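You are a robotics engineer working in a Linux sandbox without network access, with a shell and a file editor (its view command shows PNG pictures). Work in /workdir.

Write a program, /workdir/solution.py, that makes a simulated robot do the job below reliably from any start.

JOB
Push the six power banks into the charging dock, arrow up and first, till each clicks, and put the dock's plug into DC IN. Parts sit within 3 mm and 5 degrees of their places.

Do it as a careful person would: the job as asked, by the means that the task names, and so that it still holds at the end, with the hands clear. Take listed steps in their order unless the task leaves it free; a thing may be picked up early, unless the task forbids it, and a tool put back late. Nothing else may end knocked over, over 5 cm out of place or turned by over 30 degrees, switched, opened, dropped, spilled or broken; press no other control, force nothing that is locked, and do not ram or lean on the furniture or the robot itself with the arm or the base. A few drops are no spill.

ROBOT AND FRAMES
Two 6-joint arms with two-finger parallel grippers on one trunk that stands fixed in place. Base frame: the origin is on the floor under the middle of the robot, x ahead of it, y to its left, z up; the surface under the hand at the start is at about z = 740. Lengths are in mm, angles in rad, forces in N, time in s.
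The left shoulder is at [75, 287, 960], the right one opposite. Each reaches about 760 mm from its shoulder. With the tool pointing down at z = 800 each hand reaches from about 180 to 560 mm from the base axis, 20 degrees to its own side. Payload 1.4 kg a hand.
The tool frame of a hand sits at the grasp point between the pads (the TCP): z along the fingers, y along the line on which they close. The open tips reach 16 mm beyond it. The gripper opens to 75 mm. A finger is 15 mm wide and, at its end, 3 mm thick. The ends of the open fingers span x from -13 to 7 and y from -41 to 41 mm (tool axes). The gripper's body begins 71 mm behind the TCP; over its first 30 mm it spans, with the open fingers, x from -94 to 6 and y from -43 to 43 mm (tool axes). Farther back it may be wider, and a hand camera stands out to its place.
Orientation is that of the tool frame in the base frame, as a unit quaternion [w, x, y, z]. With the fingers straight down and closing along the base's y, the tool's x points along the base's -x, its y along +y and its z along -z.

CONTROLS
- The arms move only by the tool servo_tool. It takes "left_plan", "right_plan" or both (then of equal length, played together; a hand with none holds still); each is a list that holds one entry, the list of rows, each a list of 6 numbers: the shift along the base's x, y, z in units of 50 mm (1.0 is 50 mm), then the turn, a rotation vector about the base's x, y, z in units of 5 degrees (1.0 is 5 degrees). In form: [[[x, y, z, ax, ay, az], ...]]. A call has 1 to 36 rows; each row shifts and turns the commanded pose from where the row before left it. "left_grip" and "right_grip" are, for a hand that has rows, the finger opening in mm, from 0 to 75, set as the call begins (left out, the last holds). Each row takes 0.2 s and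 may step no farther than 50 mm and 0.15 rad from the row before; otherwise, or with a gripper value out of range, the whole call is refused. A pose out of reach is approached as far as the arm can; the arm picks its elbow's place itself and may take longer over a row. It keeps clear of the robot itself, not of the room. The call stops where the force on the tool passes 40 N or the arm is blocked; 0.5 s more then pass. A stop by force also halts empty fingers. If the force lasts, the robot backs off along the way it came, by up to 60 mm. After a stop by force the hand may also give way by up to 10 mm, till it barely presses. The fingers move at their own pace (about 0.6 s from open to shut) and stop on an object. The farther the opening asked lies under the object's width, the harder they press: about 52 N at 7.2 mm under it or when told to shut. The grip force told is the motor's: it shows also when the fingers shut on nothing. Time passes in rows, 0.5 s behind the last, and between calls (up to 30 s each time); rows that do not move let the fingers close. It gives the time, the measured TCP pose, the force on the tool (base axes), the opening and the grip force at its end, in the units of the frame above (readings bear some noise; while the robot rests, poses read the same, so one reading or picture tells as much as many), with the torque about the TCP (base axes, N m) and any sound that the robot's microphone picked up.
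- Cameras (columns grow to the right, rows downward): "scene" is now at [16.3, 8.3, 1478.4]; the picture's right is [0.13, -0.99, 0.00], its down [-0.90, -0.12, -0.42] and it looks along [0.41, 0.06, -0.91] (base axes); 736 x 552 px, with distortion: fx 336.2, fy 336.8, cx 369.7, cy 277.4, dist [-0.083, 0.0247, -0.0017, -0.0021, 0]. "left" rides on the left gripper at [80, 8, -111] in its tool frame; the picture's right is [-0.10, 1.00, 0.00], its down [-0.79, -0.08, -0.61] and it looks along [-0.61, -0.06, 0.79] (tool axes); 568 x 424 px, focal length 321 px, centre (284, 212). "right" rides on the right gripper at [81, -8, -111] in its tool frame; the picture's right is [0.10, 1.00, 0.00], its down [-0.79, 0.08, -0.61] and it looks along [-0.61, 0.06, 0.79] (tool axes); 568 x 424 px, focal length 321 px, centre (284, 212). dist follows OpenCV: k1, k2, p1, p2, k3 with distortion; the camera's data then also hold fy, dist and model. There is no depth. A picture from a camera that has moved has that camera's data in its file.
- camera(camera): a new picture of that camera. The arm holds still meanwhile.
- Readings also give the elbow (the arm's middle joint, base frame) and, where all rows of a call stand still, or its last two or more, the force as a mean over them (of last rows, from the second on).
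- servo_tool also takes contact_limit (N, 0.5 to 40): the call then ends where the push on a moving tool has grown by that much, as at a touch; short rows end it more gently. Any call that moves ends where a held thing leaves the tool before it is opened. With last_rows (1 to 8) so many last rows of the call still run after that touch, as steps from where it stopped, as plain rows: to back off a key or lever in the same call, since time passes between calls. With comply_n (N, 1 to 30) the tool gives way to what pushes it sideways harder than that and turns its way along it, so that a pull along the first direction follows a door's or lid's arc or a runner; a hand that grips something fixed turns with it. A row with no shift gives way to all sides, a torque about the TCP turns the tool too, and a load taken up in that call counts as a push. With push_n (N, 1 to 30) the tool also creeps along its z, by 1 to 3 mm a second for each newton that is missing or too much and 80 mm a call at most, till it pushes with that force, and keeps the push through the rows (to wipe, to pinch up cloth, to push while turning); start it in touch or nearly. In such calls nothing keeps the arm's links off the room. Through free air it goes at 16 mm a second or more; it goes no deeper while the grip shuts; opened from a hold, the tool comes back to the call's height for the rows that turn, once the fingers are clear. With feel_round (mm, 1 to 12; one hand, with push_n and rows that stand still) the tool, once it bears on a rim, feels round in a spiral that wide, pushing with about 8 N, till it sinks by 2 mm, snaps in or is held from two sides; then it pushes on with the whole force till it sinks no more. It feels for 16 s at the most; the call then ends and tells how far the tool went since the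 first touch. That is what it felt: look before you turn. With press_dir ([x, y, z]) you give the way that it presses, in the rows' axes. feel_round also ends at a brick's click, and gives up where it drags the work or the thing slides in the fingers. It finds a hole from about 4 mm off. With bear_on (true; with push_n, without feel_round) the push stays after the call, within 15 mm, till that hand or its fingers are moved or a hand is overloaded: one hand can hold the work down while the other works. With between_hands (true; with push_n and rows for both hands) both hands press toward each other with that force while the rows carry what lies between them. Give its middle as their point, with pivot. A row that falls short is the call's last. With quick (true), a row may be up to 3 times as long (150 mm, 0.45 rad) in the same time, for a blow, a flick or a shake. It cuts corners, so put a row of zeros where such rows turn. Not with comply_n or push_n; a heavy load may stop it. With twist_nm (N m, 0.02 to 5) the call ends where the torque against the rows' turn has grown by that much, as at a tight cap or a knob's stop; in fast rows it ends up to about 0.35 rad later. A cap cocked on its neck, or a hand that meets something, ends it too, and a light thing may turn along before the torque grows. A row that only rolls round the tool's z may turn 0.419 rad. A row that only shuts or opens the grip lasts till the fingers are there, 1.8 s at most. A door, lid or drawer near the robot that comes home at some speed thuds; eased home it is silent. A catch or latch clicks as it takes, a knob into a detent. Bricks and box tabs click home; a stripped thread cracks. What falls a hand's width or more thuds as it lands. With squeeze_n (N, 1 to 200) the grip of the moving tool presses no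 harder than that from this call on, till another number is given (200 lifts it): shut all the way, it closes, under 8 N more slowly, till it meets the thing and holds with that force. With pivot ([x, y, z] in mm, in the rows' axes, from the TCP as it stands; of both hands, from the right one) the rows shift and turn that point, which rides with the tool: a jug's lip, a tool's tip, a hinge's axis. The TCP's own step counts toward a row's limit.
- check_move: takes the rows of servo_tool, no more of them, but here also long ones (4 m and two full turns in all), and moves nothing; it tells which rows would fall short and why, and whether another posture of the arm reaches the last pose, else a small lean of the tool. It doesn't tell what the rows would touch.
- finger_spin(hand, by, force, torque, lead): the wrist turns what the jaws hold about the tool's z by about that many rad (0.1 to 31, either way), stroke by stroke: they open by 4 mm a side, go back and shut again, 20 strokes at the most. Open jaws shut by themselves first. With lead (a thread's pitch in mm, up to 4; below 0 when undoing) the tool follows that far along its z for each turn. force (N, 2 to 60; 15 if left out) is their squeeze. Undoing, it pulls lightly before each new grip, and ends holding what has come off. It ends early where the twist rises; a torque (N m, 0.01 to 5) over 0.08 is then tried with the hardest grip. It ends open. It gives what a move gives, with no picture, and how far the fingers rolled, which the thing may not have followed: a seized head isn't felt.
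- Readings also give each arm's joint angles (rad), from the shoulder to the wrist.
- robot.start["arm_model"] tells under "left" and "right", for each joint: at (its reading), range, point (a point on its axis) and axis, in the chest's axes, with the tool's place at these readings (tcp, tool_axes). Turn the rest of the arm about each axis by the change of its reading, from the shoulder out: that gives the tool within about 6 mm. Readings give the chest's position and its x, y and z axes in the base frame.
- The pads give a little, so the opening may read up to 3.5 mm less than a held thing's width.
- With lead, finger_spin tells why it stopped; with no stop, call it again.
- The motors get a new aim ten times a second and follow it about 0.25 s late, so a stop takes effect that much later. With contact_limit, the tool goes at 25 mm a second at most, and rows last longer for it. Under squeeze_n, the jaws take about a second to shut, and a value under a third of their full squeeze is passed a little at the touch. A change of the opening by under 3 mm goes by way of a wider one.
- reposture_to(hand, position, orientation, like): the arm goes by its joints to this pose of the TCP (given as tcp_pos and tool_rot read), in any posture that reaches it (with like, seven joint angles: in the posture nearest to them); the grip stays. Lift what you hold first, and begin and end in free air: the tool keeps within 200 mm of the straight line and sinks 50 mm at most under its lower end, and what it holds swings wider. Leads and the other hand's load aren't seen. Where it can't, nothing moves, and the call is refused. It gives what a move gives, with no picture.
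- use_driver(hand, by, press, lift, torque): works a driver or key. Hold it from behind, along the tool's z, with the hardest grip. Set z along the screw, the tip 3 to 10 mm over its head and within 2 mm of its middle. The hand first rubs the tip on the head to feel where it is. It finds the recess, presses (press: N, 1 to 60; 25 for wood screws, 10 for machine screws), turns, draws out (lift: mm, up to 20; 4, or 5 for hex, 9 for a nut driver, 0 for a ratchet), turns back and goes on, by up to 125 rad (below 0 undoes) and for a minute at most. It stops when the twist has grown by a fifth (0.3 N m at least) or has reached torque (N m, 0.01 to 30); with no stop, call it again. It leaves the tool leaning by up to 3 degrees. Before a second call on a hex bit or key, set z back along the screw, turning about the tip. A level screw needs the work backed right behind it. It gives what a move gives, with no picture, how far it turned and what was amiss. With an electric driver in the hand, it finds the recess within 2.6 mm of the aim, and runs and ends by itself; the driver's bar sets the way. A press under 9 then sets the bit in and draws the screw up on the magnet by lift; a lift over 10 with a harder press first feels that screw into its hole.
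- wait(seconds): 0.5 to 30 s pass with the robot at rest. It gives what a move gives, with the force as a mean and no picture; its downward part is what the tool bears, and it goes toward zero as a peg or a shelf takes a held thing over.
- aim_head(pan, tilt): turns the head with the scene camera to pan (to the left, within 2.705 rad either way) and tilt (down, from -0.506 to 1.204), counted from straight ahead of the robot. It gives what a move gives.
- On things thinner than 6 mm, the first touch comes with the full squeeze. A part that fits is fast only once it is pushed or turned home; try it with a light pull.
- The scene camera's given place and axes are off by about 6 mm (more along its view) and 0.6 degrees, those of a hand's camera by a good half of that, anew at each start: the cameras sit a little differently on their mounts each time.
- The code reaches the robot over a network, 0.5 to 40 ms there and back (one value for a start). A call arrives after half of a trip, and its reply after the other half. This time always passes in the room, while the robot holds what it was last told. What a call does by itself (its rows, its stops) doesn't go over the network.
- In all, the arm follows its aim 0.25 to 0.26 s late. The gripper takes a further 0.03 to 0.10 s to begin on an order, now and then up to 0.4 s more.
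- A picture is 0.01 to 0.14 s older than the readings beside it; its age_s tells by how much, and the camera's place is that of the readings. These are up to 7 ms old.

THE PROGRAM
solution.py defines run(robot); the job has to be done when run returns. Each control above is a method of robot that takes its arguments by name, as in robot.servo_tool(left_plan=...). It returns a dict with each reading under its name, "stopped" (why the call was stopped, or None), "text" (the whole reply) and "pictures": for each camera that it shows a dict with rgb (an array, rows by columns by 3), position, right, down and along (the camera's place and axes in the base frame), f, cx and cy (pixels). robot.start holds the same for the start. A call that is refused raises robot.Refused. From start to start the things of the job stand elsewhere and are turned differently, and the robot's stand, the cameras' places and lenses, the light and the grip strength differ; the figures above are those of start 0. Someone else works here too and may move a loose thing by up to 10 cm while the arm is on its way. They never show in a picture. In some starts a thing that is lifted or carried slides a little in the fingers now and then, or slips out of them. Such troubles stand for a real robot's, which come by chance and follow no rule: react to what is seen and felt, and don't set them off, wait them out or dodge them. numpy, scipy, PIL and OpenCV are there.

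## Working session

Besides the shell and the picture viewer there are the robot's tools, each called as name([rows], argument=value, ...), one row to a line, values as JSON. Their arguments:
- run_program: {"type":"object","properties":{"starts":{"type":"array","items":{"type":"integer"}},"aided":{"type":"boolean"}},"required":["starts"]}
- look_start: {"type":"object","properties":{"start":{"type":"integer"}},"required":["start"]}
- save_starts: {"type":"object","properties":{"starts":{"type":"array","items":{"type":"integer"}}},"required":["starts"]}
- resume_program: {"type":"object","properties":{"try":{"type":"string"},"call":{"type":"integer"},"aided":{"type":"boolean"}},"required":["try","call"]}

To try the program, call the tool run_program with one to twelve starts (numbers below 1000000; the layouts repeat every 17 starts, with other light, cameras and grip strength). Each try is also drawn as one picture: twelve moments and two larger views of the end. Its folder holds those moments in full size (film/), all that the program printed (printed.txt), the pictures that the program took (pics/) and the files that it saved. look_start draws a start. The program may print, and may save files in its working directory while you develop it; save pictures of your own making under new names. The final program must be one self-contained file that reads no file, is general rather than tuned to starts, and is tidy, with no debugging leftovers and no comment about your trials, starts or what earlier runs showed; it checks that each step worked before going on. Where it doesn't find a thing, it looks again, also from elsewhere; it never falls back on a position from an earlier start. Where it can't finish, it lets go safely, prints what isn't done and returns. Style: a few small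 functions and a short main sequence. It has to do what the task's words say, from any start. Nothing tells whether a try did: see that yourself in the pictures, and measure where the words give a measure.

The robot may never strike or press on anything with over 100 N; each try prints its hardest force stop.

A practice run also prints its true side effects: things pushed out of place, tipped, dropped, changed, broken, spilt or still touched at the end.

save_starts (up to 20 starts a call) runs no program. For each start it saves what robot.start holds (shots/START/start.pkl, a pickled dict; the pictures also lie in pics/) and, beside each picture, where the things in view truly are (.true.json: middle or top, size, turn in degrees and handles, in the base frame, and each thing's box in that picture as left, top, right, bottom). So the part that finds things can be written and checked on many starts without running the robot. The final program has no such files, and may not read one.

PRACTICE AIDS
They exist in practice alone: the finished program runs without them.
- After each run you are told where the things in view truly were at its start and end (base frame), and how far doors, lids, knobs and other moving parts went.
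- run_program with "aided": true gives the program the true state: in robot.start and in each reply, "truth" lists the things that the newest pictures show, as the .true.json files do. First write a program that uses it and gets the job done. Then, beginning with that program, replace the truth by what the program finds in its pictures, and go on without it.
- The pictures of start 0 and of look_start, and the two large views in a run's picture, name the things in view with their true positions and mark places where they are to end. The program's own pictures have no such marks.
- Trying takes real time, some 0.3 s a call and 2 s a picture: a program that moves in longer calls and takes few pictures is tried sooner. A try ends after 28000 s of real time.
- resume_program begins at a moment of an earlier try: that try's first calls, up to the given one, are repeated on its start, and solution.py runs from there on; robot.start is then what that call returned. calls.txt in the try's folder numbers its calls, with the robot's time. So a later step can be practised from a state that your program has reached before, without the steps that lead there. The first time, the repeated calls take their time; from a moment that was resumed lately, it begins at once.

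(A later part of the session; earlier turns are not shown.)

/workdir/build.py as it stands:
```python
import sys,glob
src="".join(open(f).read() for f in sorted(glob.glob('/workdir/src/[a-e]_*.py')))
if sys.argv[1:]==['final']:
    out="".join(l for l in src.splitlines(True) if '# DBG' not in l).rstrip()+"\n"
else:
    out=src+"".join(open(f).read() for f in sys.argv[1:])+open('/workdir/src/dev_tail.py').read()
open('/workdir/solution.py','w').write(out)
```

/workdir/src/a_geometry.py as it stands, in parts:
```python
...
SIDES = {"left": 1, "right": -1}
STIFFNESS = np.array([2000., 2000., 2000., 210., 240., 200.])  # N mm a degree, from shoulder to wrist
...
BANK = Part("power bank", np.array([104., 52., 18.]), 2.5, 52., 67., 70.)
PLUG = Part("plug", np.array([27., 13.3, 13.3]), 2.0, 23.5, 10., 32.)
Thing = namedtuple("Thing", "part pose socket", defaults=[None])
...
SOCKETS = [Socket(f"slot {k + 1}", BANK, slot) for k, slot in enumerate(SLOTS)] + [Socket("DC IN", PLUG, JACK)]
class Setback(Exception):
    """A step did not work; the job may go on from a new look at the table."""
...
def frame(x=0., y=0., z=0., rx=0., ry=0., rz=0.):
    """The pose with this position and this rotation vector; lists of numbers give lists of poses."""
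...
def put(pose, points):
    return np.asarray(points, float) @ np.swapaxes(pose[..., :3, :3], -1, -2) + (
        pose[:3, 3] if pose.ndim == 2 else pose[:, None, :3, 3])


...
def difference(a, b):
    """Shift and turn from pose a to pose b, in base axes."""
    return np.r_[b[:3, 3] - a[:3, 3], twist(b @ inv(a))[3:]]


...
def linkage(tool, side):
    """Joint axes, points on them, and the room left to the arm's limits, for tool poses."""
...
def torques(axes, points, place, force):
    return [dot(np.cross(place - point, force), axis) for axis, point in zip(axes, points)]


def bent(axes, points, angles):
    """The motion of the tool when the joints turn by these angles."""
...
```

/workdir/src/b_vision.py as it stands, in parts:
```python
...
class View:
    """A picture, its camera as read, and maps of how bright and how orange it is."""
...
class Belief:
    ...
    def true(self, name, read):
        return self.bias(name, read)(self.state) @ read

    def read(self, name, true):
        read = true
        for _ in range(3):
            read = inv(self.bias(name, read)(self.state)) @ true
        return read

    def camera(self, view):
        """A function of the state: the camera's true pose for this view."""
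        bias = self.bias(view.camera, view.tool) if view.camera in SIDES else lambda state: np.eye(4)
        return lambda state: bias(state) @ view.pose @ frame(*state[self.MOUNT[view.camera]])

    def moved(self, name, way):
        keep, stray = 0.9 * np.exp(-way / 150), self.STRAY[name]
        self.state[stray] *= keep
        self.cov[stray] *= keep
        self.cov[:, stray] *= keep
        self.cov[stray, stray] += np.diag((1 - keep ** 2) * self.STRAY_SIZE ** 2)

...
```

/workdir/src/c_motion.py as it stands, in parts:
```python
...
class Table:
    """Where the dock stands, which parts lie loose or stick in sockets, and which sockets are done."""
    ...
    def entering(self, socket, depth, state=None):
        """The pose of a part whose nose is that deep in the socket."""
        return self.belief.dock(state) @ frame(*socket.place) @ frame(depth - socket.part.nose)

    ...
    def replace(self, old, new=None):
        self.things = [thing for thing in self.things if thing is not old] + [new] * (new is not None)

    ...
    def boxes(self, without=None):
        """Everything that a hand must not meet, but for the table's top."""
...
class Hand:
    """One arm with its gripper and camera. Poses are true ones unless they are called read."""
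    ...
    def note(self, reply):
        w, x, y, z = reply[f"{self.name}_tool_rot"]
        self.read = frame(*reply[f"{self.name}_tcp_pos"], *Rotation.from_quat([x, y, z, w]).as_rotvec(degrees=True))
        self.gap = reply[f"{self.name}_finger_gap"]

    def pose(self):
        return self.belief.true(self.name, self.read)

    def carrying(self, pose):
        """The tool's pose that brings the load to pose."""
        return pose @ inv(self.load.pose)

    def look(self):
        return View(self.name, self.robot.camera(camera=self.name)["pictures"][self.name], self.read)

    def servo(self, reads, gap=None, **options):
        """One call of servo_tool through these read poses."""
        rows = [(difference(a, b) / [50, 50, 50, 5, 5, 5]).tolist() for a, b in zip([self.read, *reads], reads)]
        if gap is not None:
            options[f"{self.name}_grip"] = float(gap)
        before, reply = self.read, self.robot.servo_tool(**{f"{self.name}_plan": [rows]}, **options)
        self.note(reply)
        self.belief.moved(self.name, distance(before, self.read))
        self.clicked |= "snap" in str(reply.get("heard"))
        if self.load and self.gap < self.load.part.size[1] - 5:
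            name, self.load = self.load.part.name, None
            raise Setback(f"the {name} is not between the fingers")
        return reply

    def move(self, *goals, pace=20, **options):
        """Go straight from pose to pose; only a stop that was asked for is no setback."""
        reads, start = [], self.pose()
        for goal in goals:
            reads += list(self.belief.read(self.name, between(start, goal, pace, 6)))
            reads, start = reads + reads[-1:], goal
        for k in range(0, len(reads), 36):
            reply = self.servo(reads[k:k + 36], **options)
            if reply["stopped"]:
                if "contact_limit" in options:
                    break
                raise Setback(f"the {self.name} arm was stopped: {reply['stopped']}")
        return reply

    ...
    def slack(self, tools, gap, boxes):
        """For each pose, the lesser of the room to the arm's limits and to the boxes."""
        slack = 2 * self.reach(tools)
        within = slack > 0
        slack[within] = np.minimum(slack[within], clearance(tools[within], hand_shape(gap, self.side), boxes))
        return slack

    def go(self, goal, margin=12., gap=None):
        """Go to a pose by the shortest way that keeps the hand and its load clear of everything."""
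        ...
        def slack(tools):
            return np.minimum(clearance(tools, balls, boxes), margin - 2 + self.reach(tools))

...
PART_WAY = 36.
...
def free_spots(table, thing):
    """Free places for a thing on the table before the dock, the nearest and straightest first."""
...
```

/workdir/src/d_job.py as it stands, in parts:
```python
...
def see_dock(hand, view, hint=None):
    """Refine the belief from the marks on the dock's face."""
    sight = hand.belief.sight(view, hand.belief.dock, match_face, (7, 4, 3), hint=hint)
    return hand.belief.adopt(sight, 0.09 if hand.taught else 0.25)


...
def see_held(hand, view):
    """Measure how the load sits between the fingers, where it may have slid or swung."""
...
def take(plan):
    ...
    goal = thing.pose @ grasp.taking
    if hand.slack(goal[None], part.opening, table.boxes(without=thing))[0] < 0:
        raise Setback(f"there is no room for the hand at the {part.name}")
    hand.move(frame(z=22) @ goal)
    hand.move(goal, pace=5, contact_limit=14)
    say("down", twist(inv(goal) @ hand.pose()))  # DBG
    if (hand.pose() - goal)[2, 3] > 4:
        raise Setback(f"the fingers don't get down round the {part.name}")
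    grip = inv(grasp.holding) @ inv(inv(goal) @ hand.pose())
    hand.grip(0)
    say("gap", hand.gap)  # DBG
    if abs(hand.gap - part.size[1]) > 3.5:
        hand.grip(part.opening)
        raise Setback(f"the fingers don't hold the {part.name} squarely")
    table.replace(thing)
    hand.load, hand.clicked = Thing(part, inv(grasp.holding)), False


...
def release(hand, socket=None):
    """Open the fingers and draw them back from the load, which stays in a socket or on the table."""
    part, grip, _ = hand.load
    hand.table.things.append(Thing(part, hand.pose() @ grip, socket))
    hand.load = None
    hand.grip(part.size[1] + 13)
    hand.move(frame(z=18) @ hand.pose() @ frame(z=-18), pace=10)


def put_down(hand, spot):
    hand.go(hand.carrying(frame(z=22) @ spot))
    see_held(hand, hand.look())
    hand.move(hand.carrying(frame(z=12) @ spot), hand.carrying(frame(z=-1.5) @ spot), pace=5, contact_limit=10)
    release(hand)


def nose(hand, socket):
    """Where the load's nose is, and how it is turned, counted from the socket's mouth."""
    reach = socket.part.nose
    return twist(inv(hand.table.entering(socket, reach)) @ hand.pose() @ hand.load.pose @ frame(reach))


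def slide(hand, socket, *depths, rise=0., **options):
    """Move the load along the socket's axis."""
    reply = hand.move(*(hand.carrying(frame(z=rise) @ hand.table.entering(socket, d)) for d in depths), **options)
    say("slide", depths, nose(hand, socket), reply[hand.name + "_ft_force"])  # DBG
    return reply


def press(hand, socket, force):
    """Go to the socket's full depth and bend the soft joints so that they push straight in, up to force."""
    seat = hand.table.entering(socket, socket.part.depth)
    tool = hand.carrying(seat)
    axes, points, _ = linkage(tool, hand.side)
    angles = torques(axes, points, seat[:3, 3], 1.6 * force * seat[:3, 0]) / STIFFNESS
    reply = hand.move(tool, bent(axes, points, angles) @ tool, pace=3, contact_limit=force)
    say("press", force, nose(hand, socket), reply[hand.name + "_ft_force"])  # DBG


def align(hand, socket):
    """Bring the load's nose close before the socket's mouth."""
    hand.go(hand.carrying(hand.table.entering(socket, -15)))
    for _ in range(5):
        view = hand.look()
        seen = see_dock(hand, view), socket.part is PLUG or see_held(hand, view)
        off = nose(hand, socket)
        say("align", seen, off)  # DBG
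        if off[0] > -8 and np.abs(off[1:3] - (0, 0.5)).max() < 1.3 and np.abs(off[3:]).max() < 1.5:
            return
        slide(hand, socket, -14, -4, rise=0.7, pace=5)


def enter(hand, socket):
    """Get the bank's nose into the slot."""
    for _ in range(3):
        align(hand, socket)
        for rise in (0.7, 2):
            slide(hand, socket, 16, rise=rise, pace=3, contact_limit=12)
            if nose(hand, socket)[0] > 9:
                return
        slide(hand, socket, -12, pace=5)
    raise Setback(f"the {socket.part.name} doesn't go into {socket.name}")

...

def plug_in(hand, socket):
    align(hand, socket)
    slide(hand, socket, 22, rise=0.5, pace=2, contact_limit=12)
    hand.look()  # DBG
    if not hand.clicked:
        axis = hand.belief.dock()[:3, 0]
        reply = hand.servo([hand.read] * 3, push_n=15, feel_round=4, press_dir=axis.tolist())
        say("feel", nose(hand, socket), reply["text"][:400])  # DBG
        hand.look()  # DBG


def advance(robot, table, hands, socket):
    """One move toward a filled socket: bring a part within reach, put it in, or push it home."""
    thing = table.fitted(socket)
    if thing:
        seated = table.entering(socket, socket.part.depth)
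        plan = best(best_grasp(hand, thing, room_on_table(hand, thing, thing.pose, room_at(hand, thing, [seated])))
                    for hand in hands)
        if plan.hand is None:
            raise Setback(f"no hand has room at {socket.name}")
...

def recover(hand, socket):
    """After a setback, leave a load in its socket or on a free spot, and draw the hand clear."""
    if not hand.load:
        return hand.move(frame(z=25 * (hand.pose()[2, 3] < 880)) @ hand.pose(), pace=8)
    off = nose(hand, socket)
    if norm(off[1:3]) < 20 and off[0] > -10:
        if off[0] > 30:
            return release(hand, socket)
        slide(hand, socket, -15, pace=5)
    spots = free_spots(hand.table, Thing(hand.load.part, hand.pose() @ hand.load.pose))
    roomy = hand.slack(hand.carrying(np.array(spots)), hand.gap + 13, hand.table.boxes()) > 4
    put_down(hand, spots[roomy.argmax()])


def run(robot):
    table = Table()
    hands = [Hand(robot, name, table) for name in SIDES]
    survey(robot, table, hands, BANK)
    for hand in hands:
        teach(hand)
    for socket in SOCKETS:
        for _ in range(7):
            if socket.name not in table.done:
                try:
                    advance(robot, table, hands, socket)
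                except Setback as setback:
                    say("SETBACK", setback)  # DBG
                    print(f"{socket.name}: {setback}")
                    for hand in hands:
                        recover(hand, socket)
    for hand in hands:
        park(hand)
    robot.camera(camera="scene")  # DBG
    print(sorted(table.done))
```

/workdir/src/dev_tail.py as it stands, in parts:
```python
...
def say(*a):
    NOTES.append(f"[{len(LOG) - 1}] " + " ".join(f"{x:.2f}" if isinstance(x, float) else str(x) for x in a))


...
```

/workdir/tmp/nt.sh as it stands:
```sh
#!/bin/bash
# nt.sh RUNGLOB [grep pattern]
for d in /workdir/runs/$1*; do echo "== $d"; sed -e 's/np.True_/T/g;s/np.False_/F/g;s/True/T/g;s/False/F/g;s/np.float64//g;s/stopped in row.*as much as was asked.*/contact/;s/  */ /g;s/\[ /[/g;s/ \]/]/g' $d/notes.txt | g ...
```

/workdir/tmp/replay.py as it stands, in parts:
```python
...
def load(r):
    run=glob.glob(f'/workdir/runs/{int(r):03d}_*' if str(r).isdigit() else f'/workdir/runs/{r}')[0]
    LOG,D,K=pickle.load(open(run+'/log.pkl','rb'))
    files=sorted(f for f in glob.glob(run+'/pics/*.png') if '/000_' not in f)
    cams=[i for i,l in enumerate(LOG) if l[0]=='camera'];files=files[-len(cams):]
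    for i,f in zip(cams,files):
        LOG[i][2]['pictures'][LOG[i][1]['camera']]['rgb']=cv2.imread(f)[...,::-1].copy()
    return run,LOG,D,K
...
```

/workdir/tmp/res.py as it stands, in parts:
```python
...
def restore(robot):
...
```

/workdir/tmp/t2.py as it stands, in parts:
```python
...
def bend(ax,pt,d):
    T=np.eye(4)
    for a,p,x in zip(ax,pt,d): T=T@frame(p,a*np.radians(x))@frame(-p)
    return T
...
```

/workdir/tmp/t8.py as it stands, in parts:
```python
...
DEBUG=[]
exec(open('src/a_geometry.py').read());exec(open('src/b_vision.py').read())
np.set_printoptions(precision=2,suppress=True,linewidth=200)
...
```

```bash
cd /workdir && python tmp/res.py 013_start6 21 | cut -c1-30
cat > tmp/dev4.py <<'E'
def truth(robot, hand, socket):
    r = robot.camera(camera=hand.name)
    see_dock(hand, View(hand.name, r['pictures'][hand.name], hand.read))
    return nose(hand, socket)[:3], [(np.array(t['centre']) - (487, -73, 798), t['yaw'], t['tilt']) for t in r.get('truth', []) if 'plug' in t['name']]
def dev_run(robot):
    table, hands = restore(robot); hand = hands[1]; socket = SOCKETS[6]
    def at(x, y=0, z=0): return hand.carrying(table.entering(socket, x) @ frame(0, y, z))
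    hand.move(at(-15, -2, -11)); say('low', *truth(robot, hand, socket))
    for attempt in range(5):
        for k in range(8):
            hand.move(at(-15), at(-3, 0, .3), pace=5)
            off = nose(hand, socket)
            if np.abs(off[1:3] - (0, .3)).max() < .8:
                b, t = truth(robot, hand, socket); say('try', off[:3], b, t)
                if np.abs(b[1:3] - (0, .3)).max() < .7: break
        slide(hand, socket, 6, rise=.3, pace=2)
        b, t = truth(robot, hand, socket); say(b, t)
        if t[0][0][0] >= 2: break
    seat = table.entering(socket, 3)
    axes, points, _ = linkage(hand.read, hand.side)
    x, y, z = seat[:3, :3].T
    tip = put(seat, [PLUG.nose, 0, 0])
    def off(f): return bent(axes, points, torques(axes, points, tip, f) / STIFFNESS) @ base
    base = hand.read; last = np.zeros(3)
    def force(*fs):
        nonlocal last
        rows = []
        for f in fs:
            f = f[0] * x + f[1] * y + f[2] * z
            rows.append((difference(off(last), off(f)) / [50, 50, 50, 5, 5, 5]).tolist()); last = f
        r = robot.servo_tool(right_plan=[rows + [[0] * 6] * 3]); hand.note(r)
        say(fs[-1], nose(hand, socket), r['right_ft_force'], *truth(robot, hand, socket))
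        return r
    for f in (2, 4, 6, 8, 10, 12):
        r = force((f - 1, 0, 0), (f, 0, 0))
        if r['stopped'] or r.get('heard'): break
        r = force((f, 0, 2), (f, 2, 0), (f, 0, -2), (f, -2, 0), (f, 0, 2), (f, 0, 0))
        if r['stopped'] or r.get('heard'): break
    if not r['stopped']: force(*[(g, 0, 0) for g in np.linspace(f, 0, 8)])
    release(hand, socket); say(truth(robot, hand, socket))
E
python build.py tmp/state.py tmp/dev4.py
```

```text
ok {'left': {'taught': False, 
```

resume_program(try="013_start6", call=21, aided=true)

```text
start 6: the program ran to its end; ended at 85 s after 34 calls; force stops 0; side effects: none; picture: runs/015_start6/film.png
truly, at the start (base frame, mm): rental power bank middle [569.0, 288.0, 749.0], turned -101.0 degrees; rental power bank middle [534.0, 412.0, 749.0], turned -107.0 degrees; rental power bank middle [330.0, 241.0, 749.0], turned -55.0 degrees; rental power bank middle [382.0, 375.0, 749.0], turned -90.0 degrees; rental power bank middle [375.0, 95.0, 749.0], turned -24.0 degrees; rental power bank middle [392.0, -78.0, 749.0], turned -157.0 degrees; dock plug middle [466.0, -215.0, 747.0], turned -92.0 degrees
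truly, at the end (base frame, mm): rental power bank middle [569.0, 288.0, 749.0], turned -101.0 degrees; rental power bank middle [534.0, 412.0, 749.0], turned -107.0 degrees; rental power bank middle [330.0, 241.0, 749.0], turned -55.0 degrees; rental power bank middle [382.0, 375.0, 749.0], turned -90.0 degrees; rental power bank middle [375.0, 95.0, 749.0], turned -24.0 degrees; rental power bank middle [392.0, -78.0, 749.0], turned -157.0 degrees; dock plug middle [494.0, -72.0, 798.0], turned -91.0 degrees; dock cord middle [535.0, -229.0, 752.0]; dock leaflet middle [753.0, 223.0, 873.0], turned -90.0 degrees
truth(robot, hand, socket))
                               ~~~~~^^^^^^^^^^^^^^^^^^^^^
  File "solution.py", line 1163, in truth
    return nose(hand, socket)[:3], [(np.array(t['centre']) - (487, -73, 798), t['yaw'], t['tilt']) for t in r.get('truth', []) if 'plug' in t['name']]
           ~~~~^^^^^^^^^^^^^^
  File "solution.py", line 1010, in nose
    return twist(inv(hand.table.entering(socket, reach)) @ hand.pose() @ hand.load.pose @ frame(reach))
                                                                         ^^^^^^^^^^^^^^
AttributeError: 'NoneType' object has no attribute 'pose'
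```

```bash
cd /workdir && tmp/nt.sh 015_start6 . 220 | sed 's/array//g'
```

```text
== /workdir/runs/015_start6
[2] low [-13.89 -2.92 -12.6] [(([-13., -2., -14.]), -91.0, 90)]
[4] try [-1.02 -0.02 -0.1] [-1.78 1.25 -0.09] [(([-1., 2., -1.]), -91.0, 90)]
[6] try [-2.64 -0.69 0.65] [-2.57 -0.97 0.89] [(([-2., 0., -1.]), -91.0, 90)]
[10] try [-3.29 0.77 0.43] [-3.25 0.83 0.51] [(([-3., 2., -1.]), -91.0, 90)]
[14] slide (6,) [1.76 -0.69 0.24 -0.83 0.84 0.21] [-8.7, -2.3, 7.4]
[15] [1.56 0.16 1.18] [(([2., 1., 0.]), -91.0, 89)]
[17] (2, 0, 0) [3.28 0.02 1.93 -0.53 0.68 0.55] [-5.8, 0.6, 7.2] [-6.44 0.8 6.03] [(([3., 1., 0.]), -90.0, 89)]
[19] (2, 0, 0) [-5.95 0.81 5.75 -0.18 1.5 0.76] [-8.4, -2.2, 6.1] [-6.19 0.94 6.02] [(([4., 1., 0.]), -90.0, 89)]
[21] (4, 0, 0) [-5.3 1.21 6.99 -0.14 1.34 1.05] [-8.0, 0.0, 5.6] [-0.61 3.09 7.57] [(([4., 1., 0.]), -90.0, 89)]
[23] (4, 0, 0) [-0.32 3.09 7.66 0.29 1.29 0.61] [-8.3, -0.7, 3.9] [-1.13 4. 8.47] [(([4., 1., 0.]), -90.0, 89)]
[25] (6, 0, 0) [-0.26 3.71 9.05 0.23 1.08 0.17] [-9.8, 0.2, 1.9] [0.73 4.91 9.52] [(([4., 1., 0.]), -90.0, 89)]
[27] (6, 0, 0) [0.95 5.1 9.48 0.14 0.86 0.19] [-6.3, 1.1, 5.3] [1.35 5.36 9.26] [(([5., 1., 0.]), -91.0, 89)]
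[28] HEARD snap
[29] (8, 0, 0) [4.44 5.34 9.87 0.72 0.59 -0.14] [-12.1, -2.8, -1.0] [5.72 8.03 10.03] [(([7., 1., 0.]), -91.0, 89)]
[31] ((0.0), 0, 0) [2.43 10.11 8.2 0.57 0.07 0.23] [-1.8, -0.1, 5.4] [7.9 18.81 14.81] [(([7., 1., 0.]), -91.0, 90)]
[34] Traceback (most recent call last):
 File "solution.py", line 1236, in run
 _run(Logged(robot))
 ~~~~^^^^^^^^^^^^^^^
 File "solution.py", line 1199, in dev_run
 release(hand, socket); say(truth(robot, hand, socket))
 ~~~~~^^^^^^^^^^^^^^^^^^^^^
 File "solution.py", line 1163, in truth
 return nose(hand, socket)[:3], [(np.(t['centre']) - (487, -73, 798), t['yaw'], t['tilt']) for t in r.get('truth', []) if 'plug' in t['name']]
 ~~~~^^^^^^^^^^^^^^
 File "solution.py", line 1010, in nose
 return twist(inv(hand.table.entering(socket, reach)) @ hand.pose() @ hand.load.pose @ frame(reach))
 ^^^^^^^^^^^^^^
AttributeError: 'NoneType' object has no attribute 'pose'
```

```bash
cd /workdir && cat tmp/ov.py | head -40; python tmp/ov.py 015_start6 2 2 15 17
```

```text
# overlay: python tmp/ov.py run ncols scale call [call...]
import sys,pickle,glob,cv2,numpy as np
run=glob.glob(f'/workdir/runs/{int(sys.argv[1]):03d}_*' if sys.argv[1].isdigit() else f'/workdir/runs/{sys.argv[1]}')[0];nc=int(sys.argv[2]);sc=float(sys.argv[3])
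LOG,D,K=pickle.load(open(run+'/log.pkl','rb'));ims=[]
files=sorted(f for f in glob.glob(run+'/pics/*.png') if '/000_' not in f)
cams=[i for i,l in enumerate(LOG) if l[0]=='camera'];files=files[-len(cams):]
for c in (map(int,sys.argv[4:]) if sys.argv[4:] else cams):
    f=files[cams.index(c)];im=(255*(cv2.imread(f)/255.)**.65).astype(np.uint8);k=568*sc/im.shape[1]
    im=cv2.resize(im,(int(568*sc),int(424*sc)),interpolation=cv2.INTER_CUBIC)
    for d in D:
        if d['call']==c:
            for p,e in zip(d['pixels'],d['error']): cv2.circle(im,tuple(((p+.5)*k).astype(int)),1+(sc>1.4),(0,255,0) if abs(e)<1 else (0,0,255),-1)
    if 'scene' not in f: im=np.ascontiguousarray(im[::-1,::-1])
    cv2.putText(im,str(c),(5,20),0,.6,(0,255,0),2);ims.append(im)
while len(ims)%nc: ims.append(ims[0]*0)
cv2.imwrite('/workdir/tmp/a.png',np.vstack([np.hstack(ims[i:i+nc]) for i in range(0,len(ims),nc)]))
```

View /workdir/tmp/a.png

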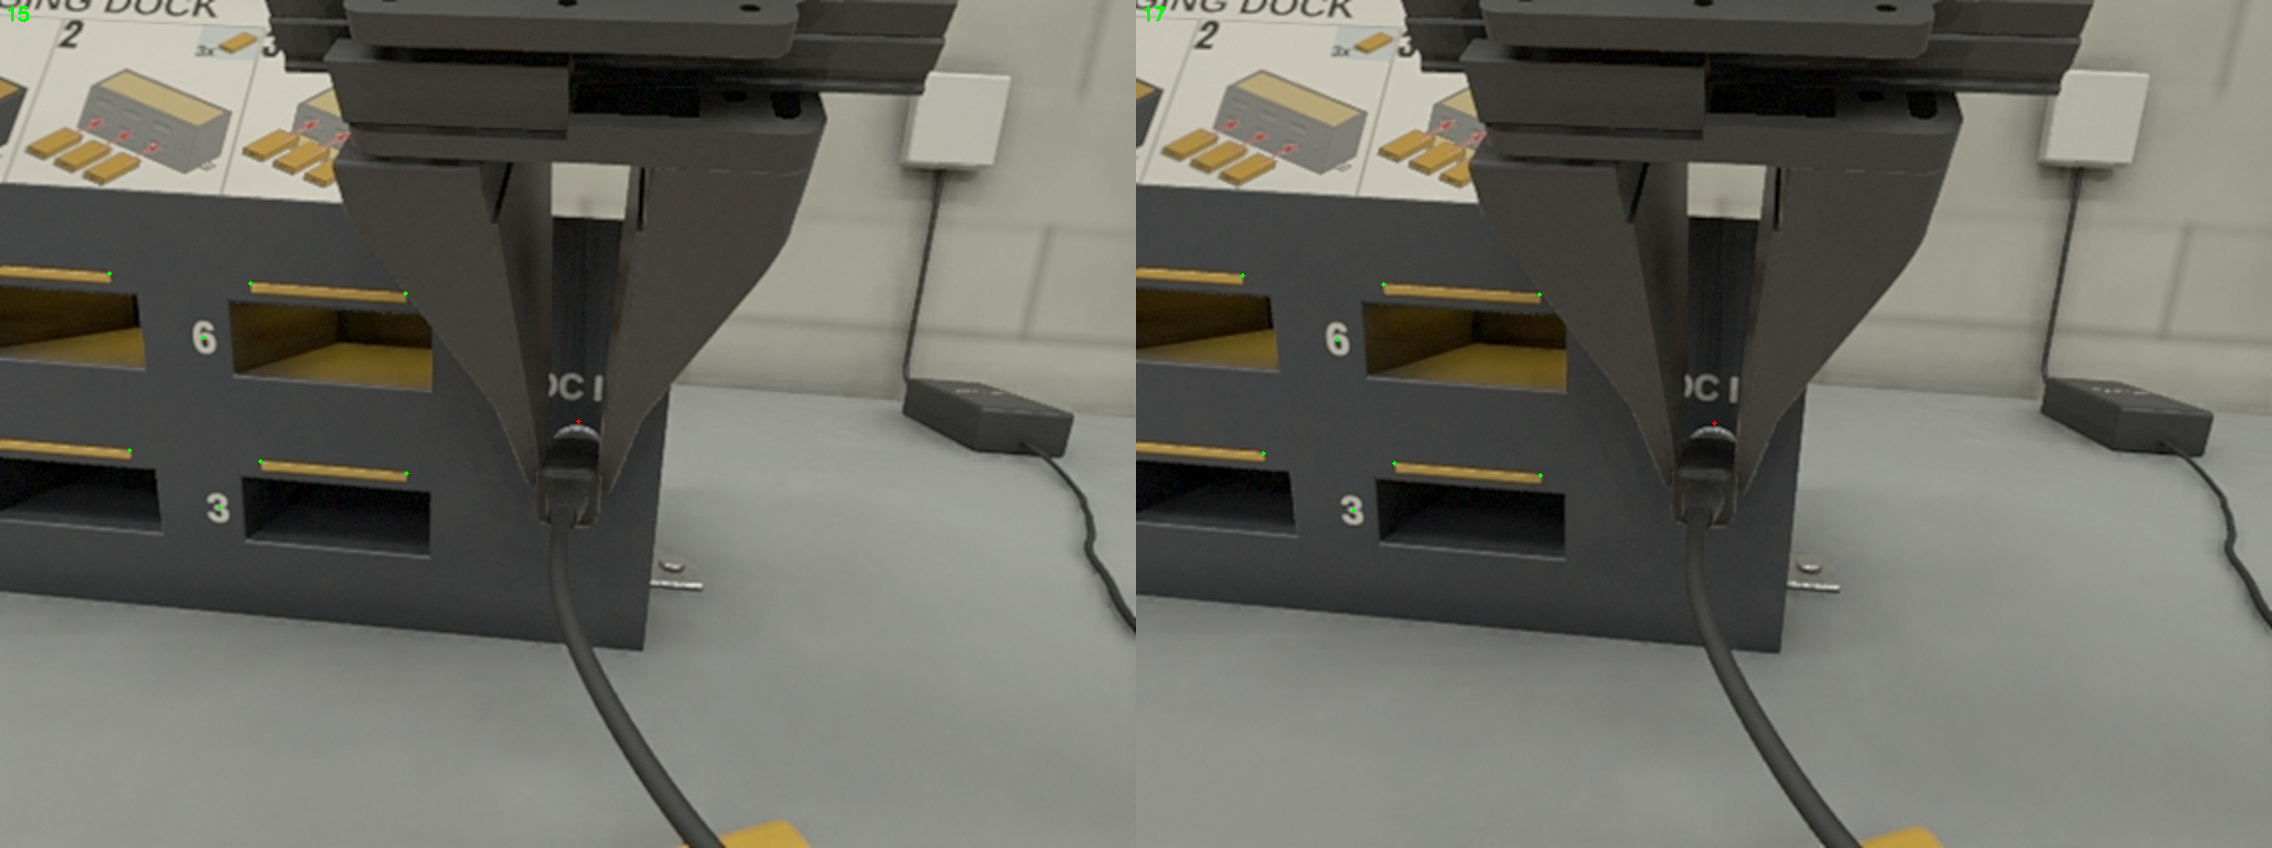

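```bash
cd /workdir && cp -r src tmp/src_bak1 && python - <<'E'
import re
p='src/c_motion.py';s=open(p).read()
s=s.replace('''        self.gap = reply[f"{self.name}_finger_gap"]
''','''        self.aim, self.gap = self.read, reply[f"{self.name}_finger_gap"]
''')
s=s.replace('''    def servo(self, reads, gap=None, **options):
        """One call of servo_tool through these read poses."""
        rows = [(difference(a, b) / [50, 50, 50, 5, 5, 5]).tolist() for a, b in zip([self.read, *reads], reads)]
''','''    def servo(self, reads, gap=None, touching=False, **options):
        """One call of servo_tool through these read poses. A touching arm stays bent toward the last of them."""
        rows = [(difference(a, b) / [50, 50, 50, 5, 5, 5]).tolist() for a, b in zip([self.aim, *reads], reads)]
''')
s=s.replace('''        self.note(reply)
        self.belief.moved''','''        self.note(reply)
        if touching and not reply["stopped"]:
            self.aim = reads[-1]
        self.belief.moved''')
s=s.replace('''        reads, start = [], self.pose()
        for goal in goals:''','''        reads, start = [], self.belief.true(self.name, self.aim)
        for goal in goals:''')
open(p,'w').write(s)
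p='src/b_vision.py';s=open(p).read()
s=s.replace("0.9 * np.exp(-way / 150)","0.8 * np.exp(-way / 150)")
open(p,'w').write(s)
p='src/d_job.py';s=open(p).read()
a=s.index('def slide(');b=s.index('def advance(')
s=s[:a]+'''def slide(hand, socket, *depths, rise=0., **options):
    """Move the load along the socket's axis."""
    poses = [hand.carrying(frame(z=rise) @ hand.table.entering(socket, depth)) for depth in depths]
    reply = hand.move(*poses, touching=depths[-1] > 0, **options)
    say("slide", depths, nose(hand, socket), reply[hand.name + "_ft_force"])  # DBG


def press(hand, socket, force):
    """Push the load home with a slight wiggle and ease off. The aim allows for how the soft joints bend."""
    mouth = hand.table.entering(socket, socket.part.nose)
    ramp = np.interp(np.arange(36), [-1, 23, 29, 34], [0, 1, 1, 0])
    phase, wiggle = np.radians(60) * np.arange(36), 2 * np.minimum(4 * ramp, 1)
    forces = np.c_[force * ramp, wiggle * np.sin(phase), wiggle * np.cos(phase)] @ mouth[:3, :3].T
    way = max(socket.part.depth - nose(hand, socket)[0], 0) * np.maximum.accumulate(ramp)
    axes, points, _ = linkage(hand.pose(), hand.side)
    angles = torques(axes, points, mouth[:3, 3], forces) / STIFFNESS[:, None]
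    tools = bent(axes, points, angles) @ frame(*np.outer(mouth[:3, 0], way)) @ hand.pose()
    reply = hand.servo(hand.belief.read(hand.name, tools), touching=True)
    say("press", force, nose(hand, socket), reply[hand.name + "_ft_force"])  # DBG


def align(hand, socket, rise, within):
    """Bring the load's nose close before the socket's mouth, and make sure of it by a look."""
    def aligned():
        off = nose(hand, socket)
        return off[0] > -7 and np.abs(off[1:3] - (0, rise)).max() < within and np.abs(off[3:]).max() < 1.5

    for attempt in range(20):
        if attempt % 5 == 0 or aligned():
            view = hand.look()
            seen = see_dock(hand, view) and (socket.part is PLUG or see_held(hand, view))
            say("align", seen, nose(hand, socket))  # DBG
            if seen and aligned():
                return
        slide(hand, socket, -14, -4, rise=rise, pace=5)
    raise Setback(f"the {socket.part.name} can't be lined up with {socket.name}")


def enter(hand, socket):
    """Get the bank's nose into the slot."""
    hand.go(hand.carrying(hand.table.entering(socket, -15)))
    for _ in range(3):
        align(hand, socket, 0.7, 1.3)
        for rise in (0.7, 2):
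            slide(hand, socket, 16, rise=rise, pace=3, contact_limit=12)
            if nose(hand, socket)[0] > 9:
                return
        slide(hand, socket, -12, pace=5)
    raise Setback(f"the {socket.part.name} doesn't go into {socket.name}")


def push(hand, socket):
    """Push the bank in till it clicks, or as far as there is room for the hand."""
    table, depths = hand.table, np.arange(20, BANK.depth + 1)
    room = hand.slack(hand.carrying(table.entering(socket, depths)), hand.gap + 10, table.boxes())
    if room[-1] < 1.5:
        return slide(hand, socket, depths[room > 3].max(initial=PART_WAY - 4), pace=4, contact_limit=15)
    slide(hand, socket, BANK.depth - 5, pace=5, contact_limit=15)
    for force in (9, 12, 14):
        press(hand, socket, force)
        if hand.clicked:
            return


def plug_in(hand, socket):
    """Set the barrel into the jack, which the plug hides but for a first look from below, and press it home."""
    hand.go(hand.carrying(frame(z=-11) @ hand.table.entering(socket, -15)))
    for rise in (1, 2, 0, 1.5, 3, -1):
        align(hand, socket, rise, 0.8)
        slide(hand, socket, 5, rise=rise, pace=2)
        for force in (10, 13):
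            if abs(nose(hand, socket)[2] - 1) < 4:
                press(hand, socket, force)
                if hand.clicked:
                    return
        slide(hand, socket, -12, rise=nose(hand, socket)[2], pace=4)
    raise Setback(f"the plug doesn't go into {socket.name}")


'''+s[b:]
s=s.replace('''        plug_in(hand, socket)
        hand.clicked = True
''','''        plug_in(hand, socket)
''')
s=s.replace('''    grip = inv(grasp.holding) @ inv(inv(goal) @ hand.pose())
''','')
open(p,'w').write(s)
E
cat > tmp/dev4.py <<'E'
def truth(robot, hand):
    r = robot.camera(camera=hand.name)
    return [(np.array(t['centre']) - (487, -73, 798), t['yaw'], t['tilt']) for t in r.get('truth', []) if 'plug' in t['name']]
def dev_run(robot):
    table, hands = restore(robot); hand = hands[1]; socket = SOCKETS[6]
    plug_in(hand, socket); say(truth(robot, hand))
    see_dock(hand, hand.look()); say(nose(hand, socket))
    press(hand, socket, 13); say(truth(robot, hand))
    release(hand, socket); say(truth(robot, hand))
E
python build.py tmp/state.py tmp/dev4.py
```

```text
(no output)
```

resume_program(try="013_start6", call=21, aided=true)

```text
start 6: the program ran to its end; ended at 65 s after 13 calls; force stops 0; side effects: none; picture: runs/016_start6/film.png
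truly, at the start (base frame, mm): rental power bank middle [569.0, 288.0, 749.0], turned -101.0 degrees; rental power bank middle [534.0, 412.0, 749.0], turned -107.0 degrees; rental power bank middle [330.0, 241.0, 749.0], turned -55.0 degrees; rental power bank middle [382.0, 375.0, 749.0], turned -90.0 degrees; rental power bank middle [375.0, 95.0, 749.0], turned -24.0 degrees; rental power bank middle [392.0, -78.0, 749.0], turned -157.0 degrees; dock plug middle [466.0, -215.0, 747.0], turned -92.0 degrees
truly, at the end (base frame, mm): rental power bank middle [569.0, 288.0, 749.0], turned -101.0 degrees; rental power bank middle [534.0, 412.0, 749.0], turned -107.0 degrees; rental power bank middle [330.0, 241.0, 749.0], turned -55.0 degrees; rental power bank middle [382.0, 375.0, 749.0], turned -90.0 degrees; rental power bank middle [375.0, 95.0, 749.0], turned -24.0 degrees; rental power bank middle [392.0, -78.0, 749.0], turned -157.0 degrees; dock plug middle [496.0, -72.0, 798.0], turned -90.0 degrees; dock cord middle [535.0, -229.0, 752.0]; dock leaflet middle [753.0, 223.0, 873.0], turned -90.0 degrees
```

```bash
cd /workdir && tmp/nt.sh 016_start6 . 220 | sed 's/array//g'
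```

```text
== /workdir/runs/016_start6
[2] align T [-13.29 -1.75 -13.24 0.13 0.23 -0.31]
[3] slide (-14, -4) [-3.44 -0.69 0.82 -0.14 0.03 -0.2] [-3.7, -3.2, 0.1]
[4] align T [-3.87 0.71 0.6 -0.13 0.09 0.15]
[5] slide (5,) [1.83 -0.71 1.08 -0.43 0.67 0.28] [-1.2, 1.5, 4.7]
[6] HEARD snap
[6] press 10 [8.19 -0.44 1.24 0.14 0.92 0.71] [1.4, 3.2, 2.6]
[7] [(([9., 1., 0.]), -90.0, 89)]
[8] [7.52 -0.35 1.45 0.07 1.06 0.9]
[9] press 13 [7.8 -0.72 0.94 0.26 1.41 1.05] [-1.3, 1.0, 5.3]
[10] [(([9., 1., 0.]), -90.0, 89)]
[13] [(([9., 1., 0.]), -90.0, 89)]
```

```bash
cd /workdir && python - <<'E'
p='src/d_job.py';s=open(p).read()
s=s.replace('''        for force in (10, 13):
            if abs(nose(hand, socket)[2] - 1) < 4:
                press(hand, socket, force)
                if hand.clicked:
                    return
        slide(hand''','''        for force in (10, 13):
            if abs(nose(hand, socket)[2] - 1) < 4:
                press(hand, socket, force)
        if hand.clicked:
            return
        slide(hand''')
a=s.index('def recover(')
s=s[:a]+'''def recover(hand, socket):
    """After a setback, leave a load in its socket or on a free spot, and draw the hand clear."""
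    if not hand.load:
        return hand.move(frame(z=25 * (hand.pose()[2, 3] < 880)) @ hand.pose(), pace=8)
    off = nose(hand, socket)
    if norm(off[1:3]) < 20 and off[0] > -10:
        if off[0] > 30 or hand.clicked:
            return release(hand, socket)
        slide(hand, socket, -15, rise=off[2], pace=5)
    spots = np.array(free_spots(hand.table, Thing(hand.load.part, hand.pose() @ hand.load.pose)))
    if not len(spots):
        raise Setback("there is no free spot on the table")
    put_down(hand, spots[np.minimum(hand.slack(hand.carrying(spots), hand.gap + 13, hand.table.boxes()), 4).argmax()])


def attempt(robot, step, *arguments):
    """Run a step and tell whether it went through."""
    try:
        step(*arguments)
        return True
    except (Setback, robot.Refused) as setback:
        say("SETBACK", step.__name__, setback)  # DBG
        print(f"{step.__name__}: {setback}")
        return False


def fill(robot, table, hands, socket):
    """Work on a socket till its part has clicked home, or till there have been too many setbacks."""
    for _ in range(8):
        if socket.name in table.done:
            return
        if not attempt(robot, advance, robot, table, hands, socket):
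            for hand in hands:
                any(attempt(robot, recover, hand, socket) for _ in range(3))


def run(robot):
    table = Table()
    hands = [Hand(robot, name, table) for name in SIDES]
    if any(attempt(robot, survey, robot, table, hands, BANK) for _ in range(2)):
        ready = [hand for hand in hands if any(attempt(robot, teach, hand) for _ in range(2))]
        for socket in SOCKETS if ready else []:
            fill(robot, table, ready, socket)
    for hand in hands:
        attempt(robot, park, hand)
    robot.camera(camera="scene")  # DBG
    missing = [socket.name for socket in SOCKETS if socket.name not in table.done]
    print("Not done: " + ", ".join(missing) if missing else "All six power banks and the plug have clicked home.")
'''
s=s.replace('''    hand.table.things.append(Thing(part, hand.pose() @ grip, socket))
    hand.load = None
''','''    hand.table.things.append(Thing(part, hand.pose() @ grip, socket))
    if socket and hand.clicked:
        hand.table.done.add(socket.name)
    hand.load = None
''')
s=s.replace('''    release(hand, socket)
    if hand.clicked:
        table.done.add(socket.name)
''','''    release(hand, socket)
''')
open(p,'w').write(s)
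E
python build.py
```

```text
(no output)
```

run_program(starts=[23,18,20,22])

```text
start 23: the program ran to its end; ended at 438 s after 208 calls; force stops 0; side effects: none; picture: runs/017_start23/film.png
truly, at the start (base frame, mm): rental power bank middle [569.0, 288.0, 749.0], turned -100.0 degrees; rental power bank middle [534.0, 412.0, 749.0], turned -107.0 degrees; rental power bank middle [330.0, 241.0, 749.0], turned -55.0 degrees; rental power bank middle [382.0, 375.0, 749.0], turned -90.0 degrees; rental power bank middle [375.0, 95.0, 749.0], turned -24.0 degrees; rental power bank middle [392.0, -78.0, 749.0], turned -157.0 degrees; dock plug middle [466.0, -215.0, 747.0], turned -92.0 degrees; dock cord middle [514.0, -309.0, 743.0]
truly, at the end (base frame, mm): rental power bank middle [521.0, 150.0, 774.0], turned -90.0 degrees; rental power bank middle [521.0, 150.0, 822.0], turned -90.0 degrees; rental power bank middle [521.0, -6.0, 822.0], turned -90.0 degrees; rental power bank middle [521.0, 72.0, 822.0], turned -90.0 degrees; rental power bank middle [521.0, -6.0, 774.0], turned -90.0 degrees; rental power bank middle [521.0, 72.0, 774.0], turned -90.0 degrees; dock plug middle [495.0, -72.0, 799.0], turned -90.0 degrees
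advance: the power bank is no longer where it was
advance: the power bank is not between the fingers
All six power banks and the plug have clicked home.

start 18: the program ran to its end; ended at 553 s after 298 calls; force stops 0; side effects: none; picture: runs/017_start18/film.png
truly, at the start (base frame, mm): rental power bank middle [393.0, 520.0, 749.0], turned -19.0 degrees; rental power bank middle [291.0, 556.0, 749.0], turned -41.0 degrees; rental power bank middle [348.0, 308.0, 749.0], turned -35.0 degrees; rental power bank middle [292.0, 435.0, 749.0], turned -47.0 degrees; rental power bank middle [541.0, 160.0, 749.0], turned 35.0 degrees; rental power bank middle [502.0, 61.0, 749.0], turned -109.0 degrees; dock plug middle [657.0, 108.0, 747.0], turned -49.0 degrees
truly, at the end (base frame, mm): rental power bank middle [381.0, 485.0, 758.0], turned -26.0 degrees; rental power bank middle [291.0, 556.0, 749.0], turned -41.0 degrees; rental power bank middle [439.0, 368.0, 774.0], turned -45.0 degrees; rental power bank middle [292.0, 434.0, 749.0], turned -47.0 degrees; rental power bank middle [437.0, 170.0, 749.0], turned -44.0 degrees; rental power bank middle [502.0, 61.0, 749.0], turned -109.0 degrees; dock plug middle [578.0, 193.0, 798.0], turned -45.0 degrees
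teach: the right hand's camera doesn't find the dock
teach: the right hand's camera doesn't find the dock
advance: the power bank is not between the fingers
advance: the power bank is no longer where it was
advance: the power bank is no longer where it was
advance: the power bank is no longer where it was
advance: the power bank is no longer where it was
advance: the power bank is no longer where it was
advance: the power bank is no longer where it was
advance: the power bank is no longer where it was
advance: the power bank is no longer where it was
advance: the power bank is no longer where it was
advance: the power bank is no longer where it was
advance: the power bank is no longer where it was
advance: the power bank is no longer where it was
advance: the power bank is no longer where it was
advance: the power bank is no longer where it was
advance: the power bank is no longer where it was
advance: the power bank is no longer where it was
advance: the power bank is no longer where it was
advance: the power bank is no longer where it was
advance: the power bank is no longer where it was
advance: the power bank is no longer where it was
advance: the power bank is no longer where it was
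advance: the power bank is no longer where it was
advance: the power bank is no longer where it was
advance: the power bank is no longer where it was
advance: the power bank is no longer where it was
advance: the power bank is no longer where it was
advance: the power bank is no longer where it was
advance: the power bank is no longer where it was
advance: the power bank is no longer where it was
advance: the power bank is no longer where it was
advance: the power bank is no longer where it was
advance: the power bank is no longer where it was
advance: the power bank is no longer where it was
advance: the power bank is no longer where it was
advance: the power bank is no longer where it was
advance: the power bank is no longer where it was
advance: the power bank is no longer where it was
advance: the power bank is no longer where it was
advance: the power bank is no longer where it was
Not done: slot 2, slot 3, slot 4, slot 5, slot 6

start 20: the program ran to its end; ended at 887 s after 599 calls; force stops 0; side effects: none; picture: runs/017_start20/film.png
truly, at the start (base frame, mm): rental power bank middle [421.0, 156.0, 749.0], turned -96.0 degrees; rental power bank middle [451.0, 267.0, 749.0], turned -101.0 degrees; rental power bank middle [317.0, 73.0, 749.0], turned -85.0 degrees; rental power bank middle [231.0, 210.0, 749.0], turned -75.0 degrees; rental power bank middle [311.0, -90.0, 749.0], turned -33.0 degrees; rental power bank middle [316.0, -239.0, 749.0], turned -174.0 degrees; dock plug middle [412.0, -346.0, 747.0], turned -95.0 degrees; dock cord middle [426.0, -447.0, 743.0]; dock leaflet middle [623.0, -14.0, 873.0], turned -91.0 degrees
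truly, at the end (base frame, mm): rental power bank middle [421.0, -78.0, 822.0], turned -90.0 degrees; rental power bank middle [421.0, -156.0, 822.0], turned -90.0 degrees; rental power bank middle [421.0, 0.0, 774.0], turned -90.0 degrees; rental power bank middle [231.0, 210.0, 749.0], turned -75.0 degrees; rental power bank middle [421.0, -78.0, 774.0], turned -90.0 degrees; rental power bank middle [421.0, 0.0, 822.0], turned -90.0 degrees; dock plug middle [395.0, -222.0, 798.0], turned -91.0 degrees; dock cord middle [435.0, -381.0, 752.0]
advance: the power bank can't be lined up with slot 1
advance: the power bank can't be lined up with slot 3
advance: the power bank can't be lined up with slot 3
advance: the power bank can't be lined up with slot 3
advance: the power bank can't be lined up with slot 3
advance: the power bank can't be lined up with slot 3
advance: the power bank can't be lined up with slot 3
advance: the power bank can't be lined up with slot 3
advance: the power bank can't be lined up with slot 3
Not done: slot 3

start 22: the program ran to its end; ended at 1192 s after 288 calls; force stops 0; side effects: none; picture: runs/017_start22/film.png
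truly, at the start (base frame, mm): rental power bank middle [424.0, 58.0, 749.0], turned -71.0 degrees; rental power bank middle [406.0, 190.0, 749.0], turned -91.0 degrees; rental power bank middle [275.0, -7.0, 749.0], turned -82.0 degrees; rental power bank middle [240.0, 170.0, 749.0], turned -115.0 degrees; rental power bank middle [223.0, -129.0, 749.0], turned 11.0 degrees; rental power bank middle [244.0, -322.0, 749.0], turned 154.0 degrees; dock plug middle [422.0, -384.0, 747.0], turned -92.0 degrees; dock cord middle [428.0, -493.0, 743.0]; dock leaflet middle [677.0, -32.0, 873.0], turned -90.0 degrees
truly, at the end (base frame, mm): rental power bank middle [421.0, -50.0, 774.0], turned -90.0 degrees; rental power bank middle [421.0, -128.0, 774.0], turned -90.0 degrees; rental power bank middle [275.0, -7.0, 749.0], turned -82.0 degrees; rental power bank middle [240.0, 170.0, 749.0], turned -115.0 degrees; rental power bank middle [421.0, -50.0, 822.0], turned -90.0 degrees; rental power bank middle [244.0, -322.0, 749.0], turned 154.0 degrees; dock plug middle [395.0, -272.0, 799.0], turned -90.0 degrees; dock cord middle [435.0, -432.0, 753.0]
advance: there is no free way
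advance: there is no free way
advance: there is no free way
advance: there is no free way
advance: there is no free way
advance: there is no free way
advance: there is no free way
advance: there is no free way
advance: there is no free way
advance: there is no free way
advance: there is no free way
advance: there is no free way
advance: there is no free way
advance: there is no free way
advance: there is no free way
advance: there is no free way
advance: there is no free way
advance: there is no free way
advance: there is no free way
advance: there is no free way
advance: there is no free way
advance: there is no free way
advance: there is no free way
advance: there is no free way
advance: there is no free way
Not done: slot 3, slot 5, slot 6
```

```bash
cd /workdir && tmp/nt.sh 017_start18 . 150 | head -60 | cut -c1-200
```

```text
== /workdir/runs/017_start18
[3] survey {'power bank': 6, 'plug': 1} [[352, 311, 54], [503, 63, -19], [296, 439, 42], [545, 159, 125], [400, 524, 70], [298, 562, 49], [655, 105, 3
[16] SETBACK teach the right hand's camera doesn't find the dock
[24] SETBACK teach the right hand's camera doesn't find the dock
[26] survey {'power bank': 6, 'plug': 1} [[352, 313, 54], [296, 440, 43], [296, 562, 49], [505, 64, -18], [545, 162, 125], [399, 526, 71], [654, 106, 
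[26] PLAN slot 1 left 2.95 [545.11 162.09 124.71] grasp [-35. 0. 6.03 21.77 12.4 177.26] [435.87 174.21 748.71 -0. 0.01 44.75]
[28] lying 0.54 [-1.31 -0.18 -0.07 0. 0. -0.1]
[30] lying 0.54 [0.25 -0.17 0.32 0. 0. 0.23]
[32] down [-1.65 0.21 0.58 0.1 0.1 0.03]
[33] gap 52.30
[35] held 0.31 0 [0.33 0.99 -1.13 6.42 -0.19 -0.3]
[35] held 0.32 8 [-0.81 0.95 -2.78 6.89 7.31 -0.83]
[35] held 0.24 -8 [0.35 1.09 0.55 4.17 -8.22 -0.13]
[35] held 0.28 16 [-2.86 0.91 -4.2 6.42 13.85 -1.3]
[35] held 0.15 -16 [4.08 0.31 0.65 0.09 -1.97 -3.36]
[35] held 0.12 26 [-1.99 1.28 0.26 5.53 1.54 -0.22]
[35] held 0.12 -26 [6.65 -0.37 1.79 0.1 -1.41 -5.46]
[35] held 0.04 40 [0.24 -0.04 0.96 3.81 3.34 -0.03]
[35] held 0.04 -40 [3.49 0.15 -0.24 0.2 -0.38 0.76]
[37] held 0.34 0 [0.02 0.43 -0.87 6.75 -0.45 -0.32]
[37] held 0.40 8 [-0.71 0.39 -2.53 6.81 7.53 -0.88]
[42] survey {'power bank': 6, 'plug': 1} [[353, 313, 54], [441, 173, 45], [506, 64, -19], [298, 441, 43], [297, 562, 49], [401, 525, 71], [657, 106, 3
[42] PLAN slot 1 left 10.95 [352.97 312.93 54.21] grasp [-35. 0. 3.04 0. -42. 0.] F
[44] lying 0.74 [-1.81 -1.39 0.23 -0.01 -0.07 0.97]
[46] lying 0.84 [-0.26 -0.04 0.22 -0.02 0.07 -0.02]
[48] down [0.12 -0.82 -0.92 -0.04 -0.19 -0.06]
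[49] gap 51.70
[51] held 0.60 0 [-0.2 -0.63 -0.05 -0.22 0.53 0.67]
[53] held 0.62 0 [0.16 -0.18 0.14 0.25 -0. 0.06]
[53] align T [-16.13 -1.69 0.29 0.32 0.33 -0.65]
[54] slide (-14, -4) [-4.88 -0.41 -0.89 0.29 0.42 0.09] [-3.0, -0.7, -1.0]
[55] slide (-14, -4) [-4.02 -0.88 0.94 -0.31 0.18 -0.02] [-0.5, -0.9, 0.4]
[56] held 0.61 0 [-0.55 0.24 -0.03 0. -0.04 -0.06]
[56] align T [-4.79 -1.31 0.92 -0.27 0.17 -0.29]
[57] slide (-14, -4) [-4.42 1.95 0.65 0.23 -0.4 0.18] [-1.4, -1.3, -1.2]
[58] slide (-14, -4) [-4.94 -0.13 0.9 -0.08 0. 0.07] [-1.2, 0.2, -0.4]
[59] held 0.64 0 [0.34 -0.08 0.17 0.14 -0. 0.06]
[59] align T [-4.82 -0.48 0.86 0.12 0.05 -0.01]
[60] slide (16,) [17.05 -0.12 0.64 -0.08 0.16 0.07] [-2.2, 0.2, -0.8]
[61] slide (62.0,) [64.58 0.27 0.12 0.17 0.05 0.39] [-1.7, -1.5, 0.8]
[62] HEARD snap
[62] press 9 [69.99 0.39 0.33 0.24 0.09 0.3] [0.8, -0.8, 4.1]
[66] survey {'power bank': 5, 'plug': 1} [[439, 170, 47], [504, 62, -20], [295, 435, 43], [397, 521, 71], [293, 558, 48], [656, 104, 37]]
[66] PLAN slot 2 left 7.10 [396.64 521.23 70.96] grasp [-10. 0. 2.77 0. -35. 0.] F
[68] lying 0.68 [2.78 1.2 0.4 0.03 -0.06 0.08]
[70] lying 0.84 [-0.02 1.19 0.14 0.02 0.02 0.15]
[72] down [-0.54 0.11 -0.19 0.1 0.12 0.06]
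[73] gap 51.60
[75] held 0.81 0 [-0.16 -0.65 0.83 0.31 -0.21 -0.16]
[76] STOP stopped in row 9 (left hand): the held thing left the tool; the commanded pose is now the measured one
[76] SETBACK advance the power bank is not between the fingers
[79] survey {'power bank': 5, 'plug': 1} [[504, 62, -19], [439, 170, 48], [293, 557, 50], [294, 436, 43], [390, 495, 65], [656, 105, 32]]
[79] PLAN slot 2 left 3.77 [389.98 494.78 64.73] grasp [-10. 0. 7.65 -7.75 -34.94 2.44] F
[81] lying 0.26 [-1.6 4.26 0.09 0.03 -0.01 -2.21]
[81] SETBACK advance the power bank is no longer where it was
[84] survey {'power bank': 5, 'plug': 1} [[504, 62, -19], [439, 170, 46], [293, 557, 49], [294, 435, 43], [390, 495, 66], [654, 104, 37]]
[84] PLAN slot 2 left 3.08 [389.67 494.51 65.71] grasp [-10. 0. 7.65 -7.75 -34.94 2.44] F
[86] lying 0.28 [-4.59 5.56 0.28 0.02 -0.02 -3.1]
[86] SETBACK advance the power bank is no longer where it was
[89] survey {'power bank': 5, 'plug': 1} [[504, 62, -19], [439, 170, 45], [292, 557, 48], [294, 435, 43], [390, 495, 66], [656, 105, 32]]
```

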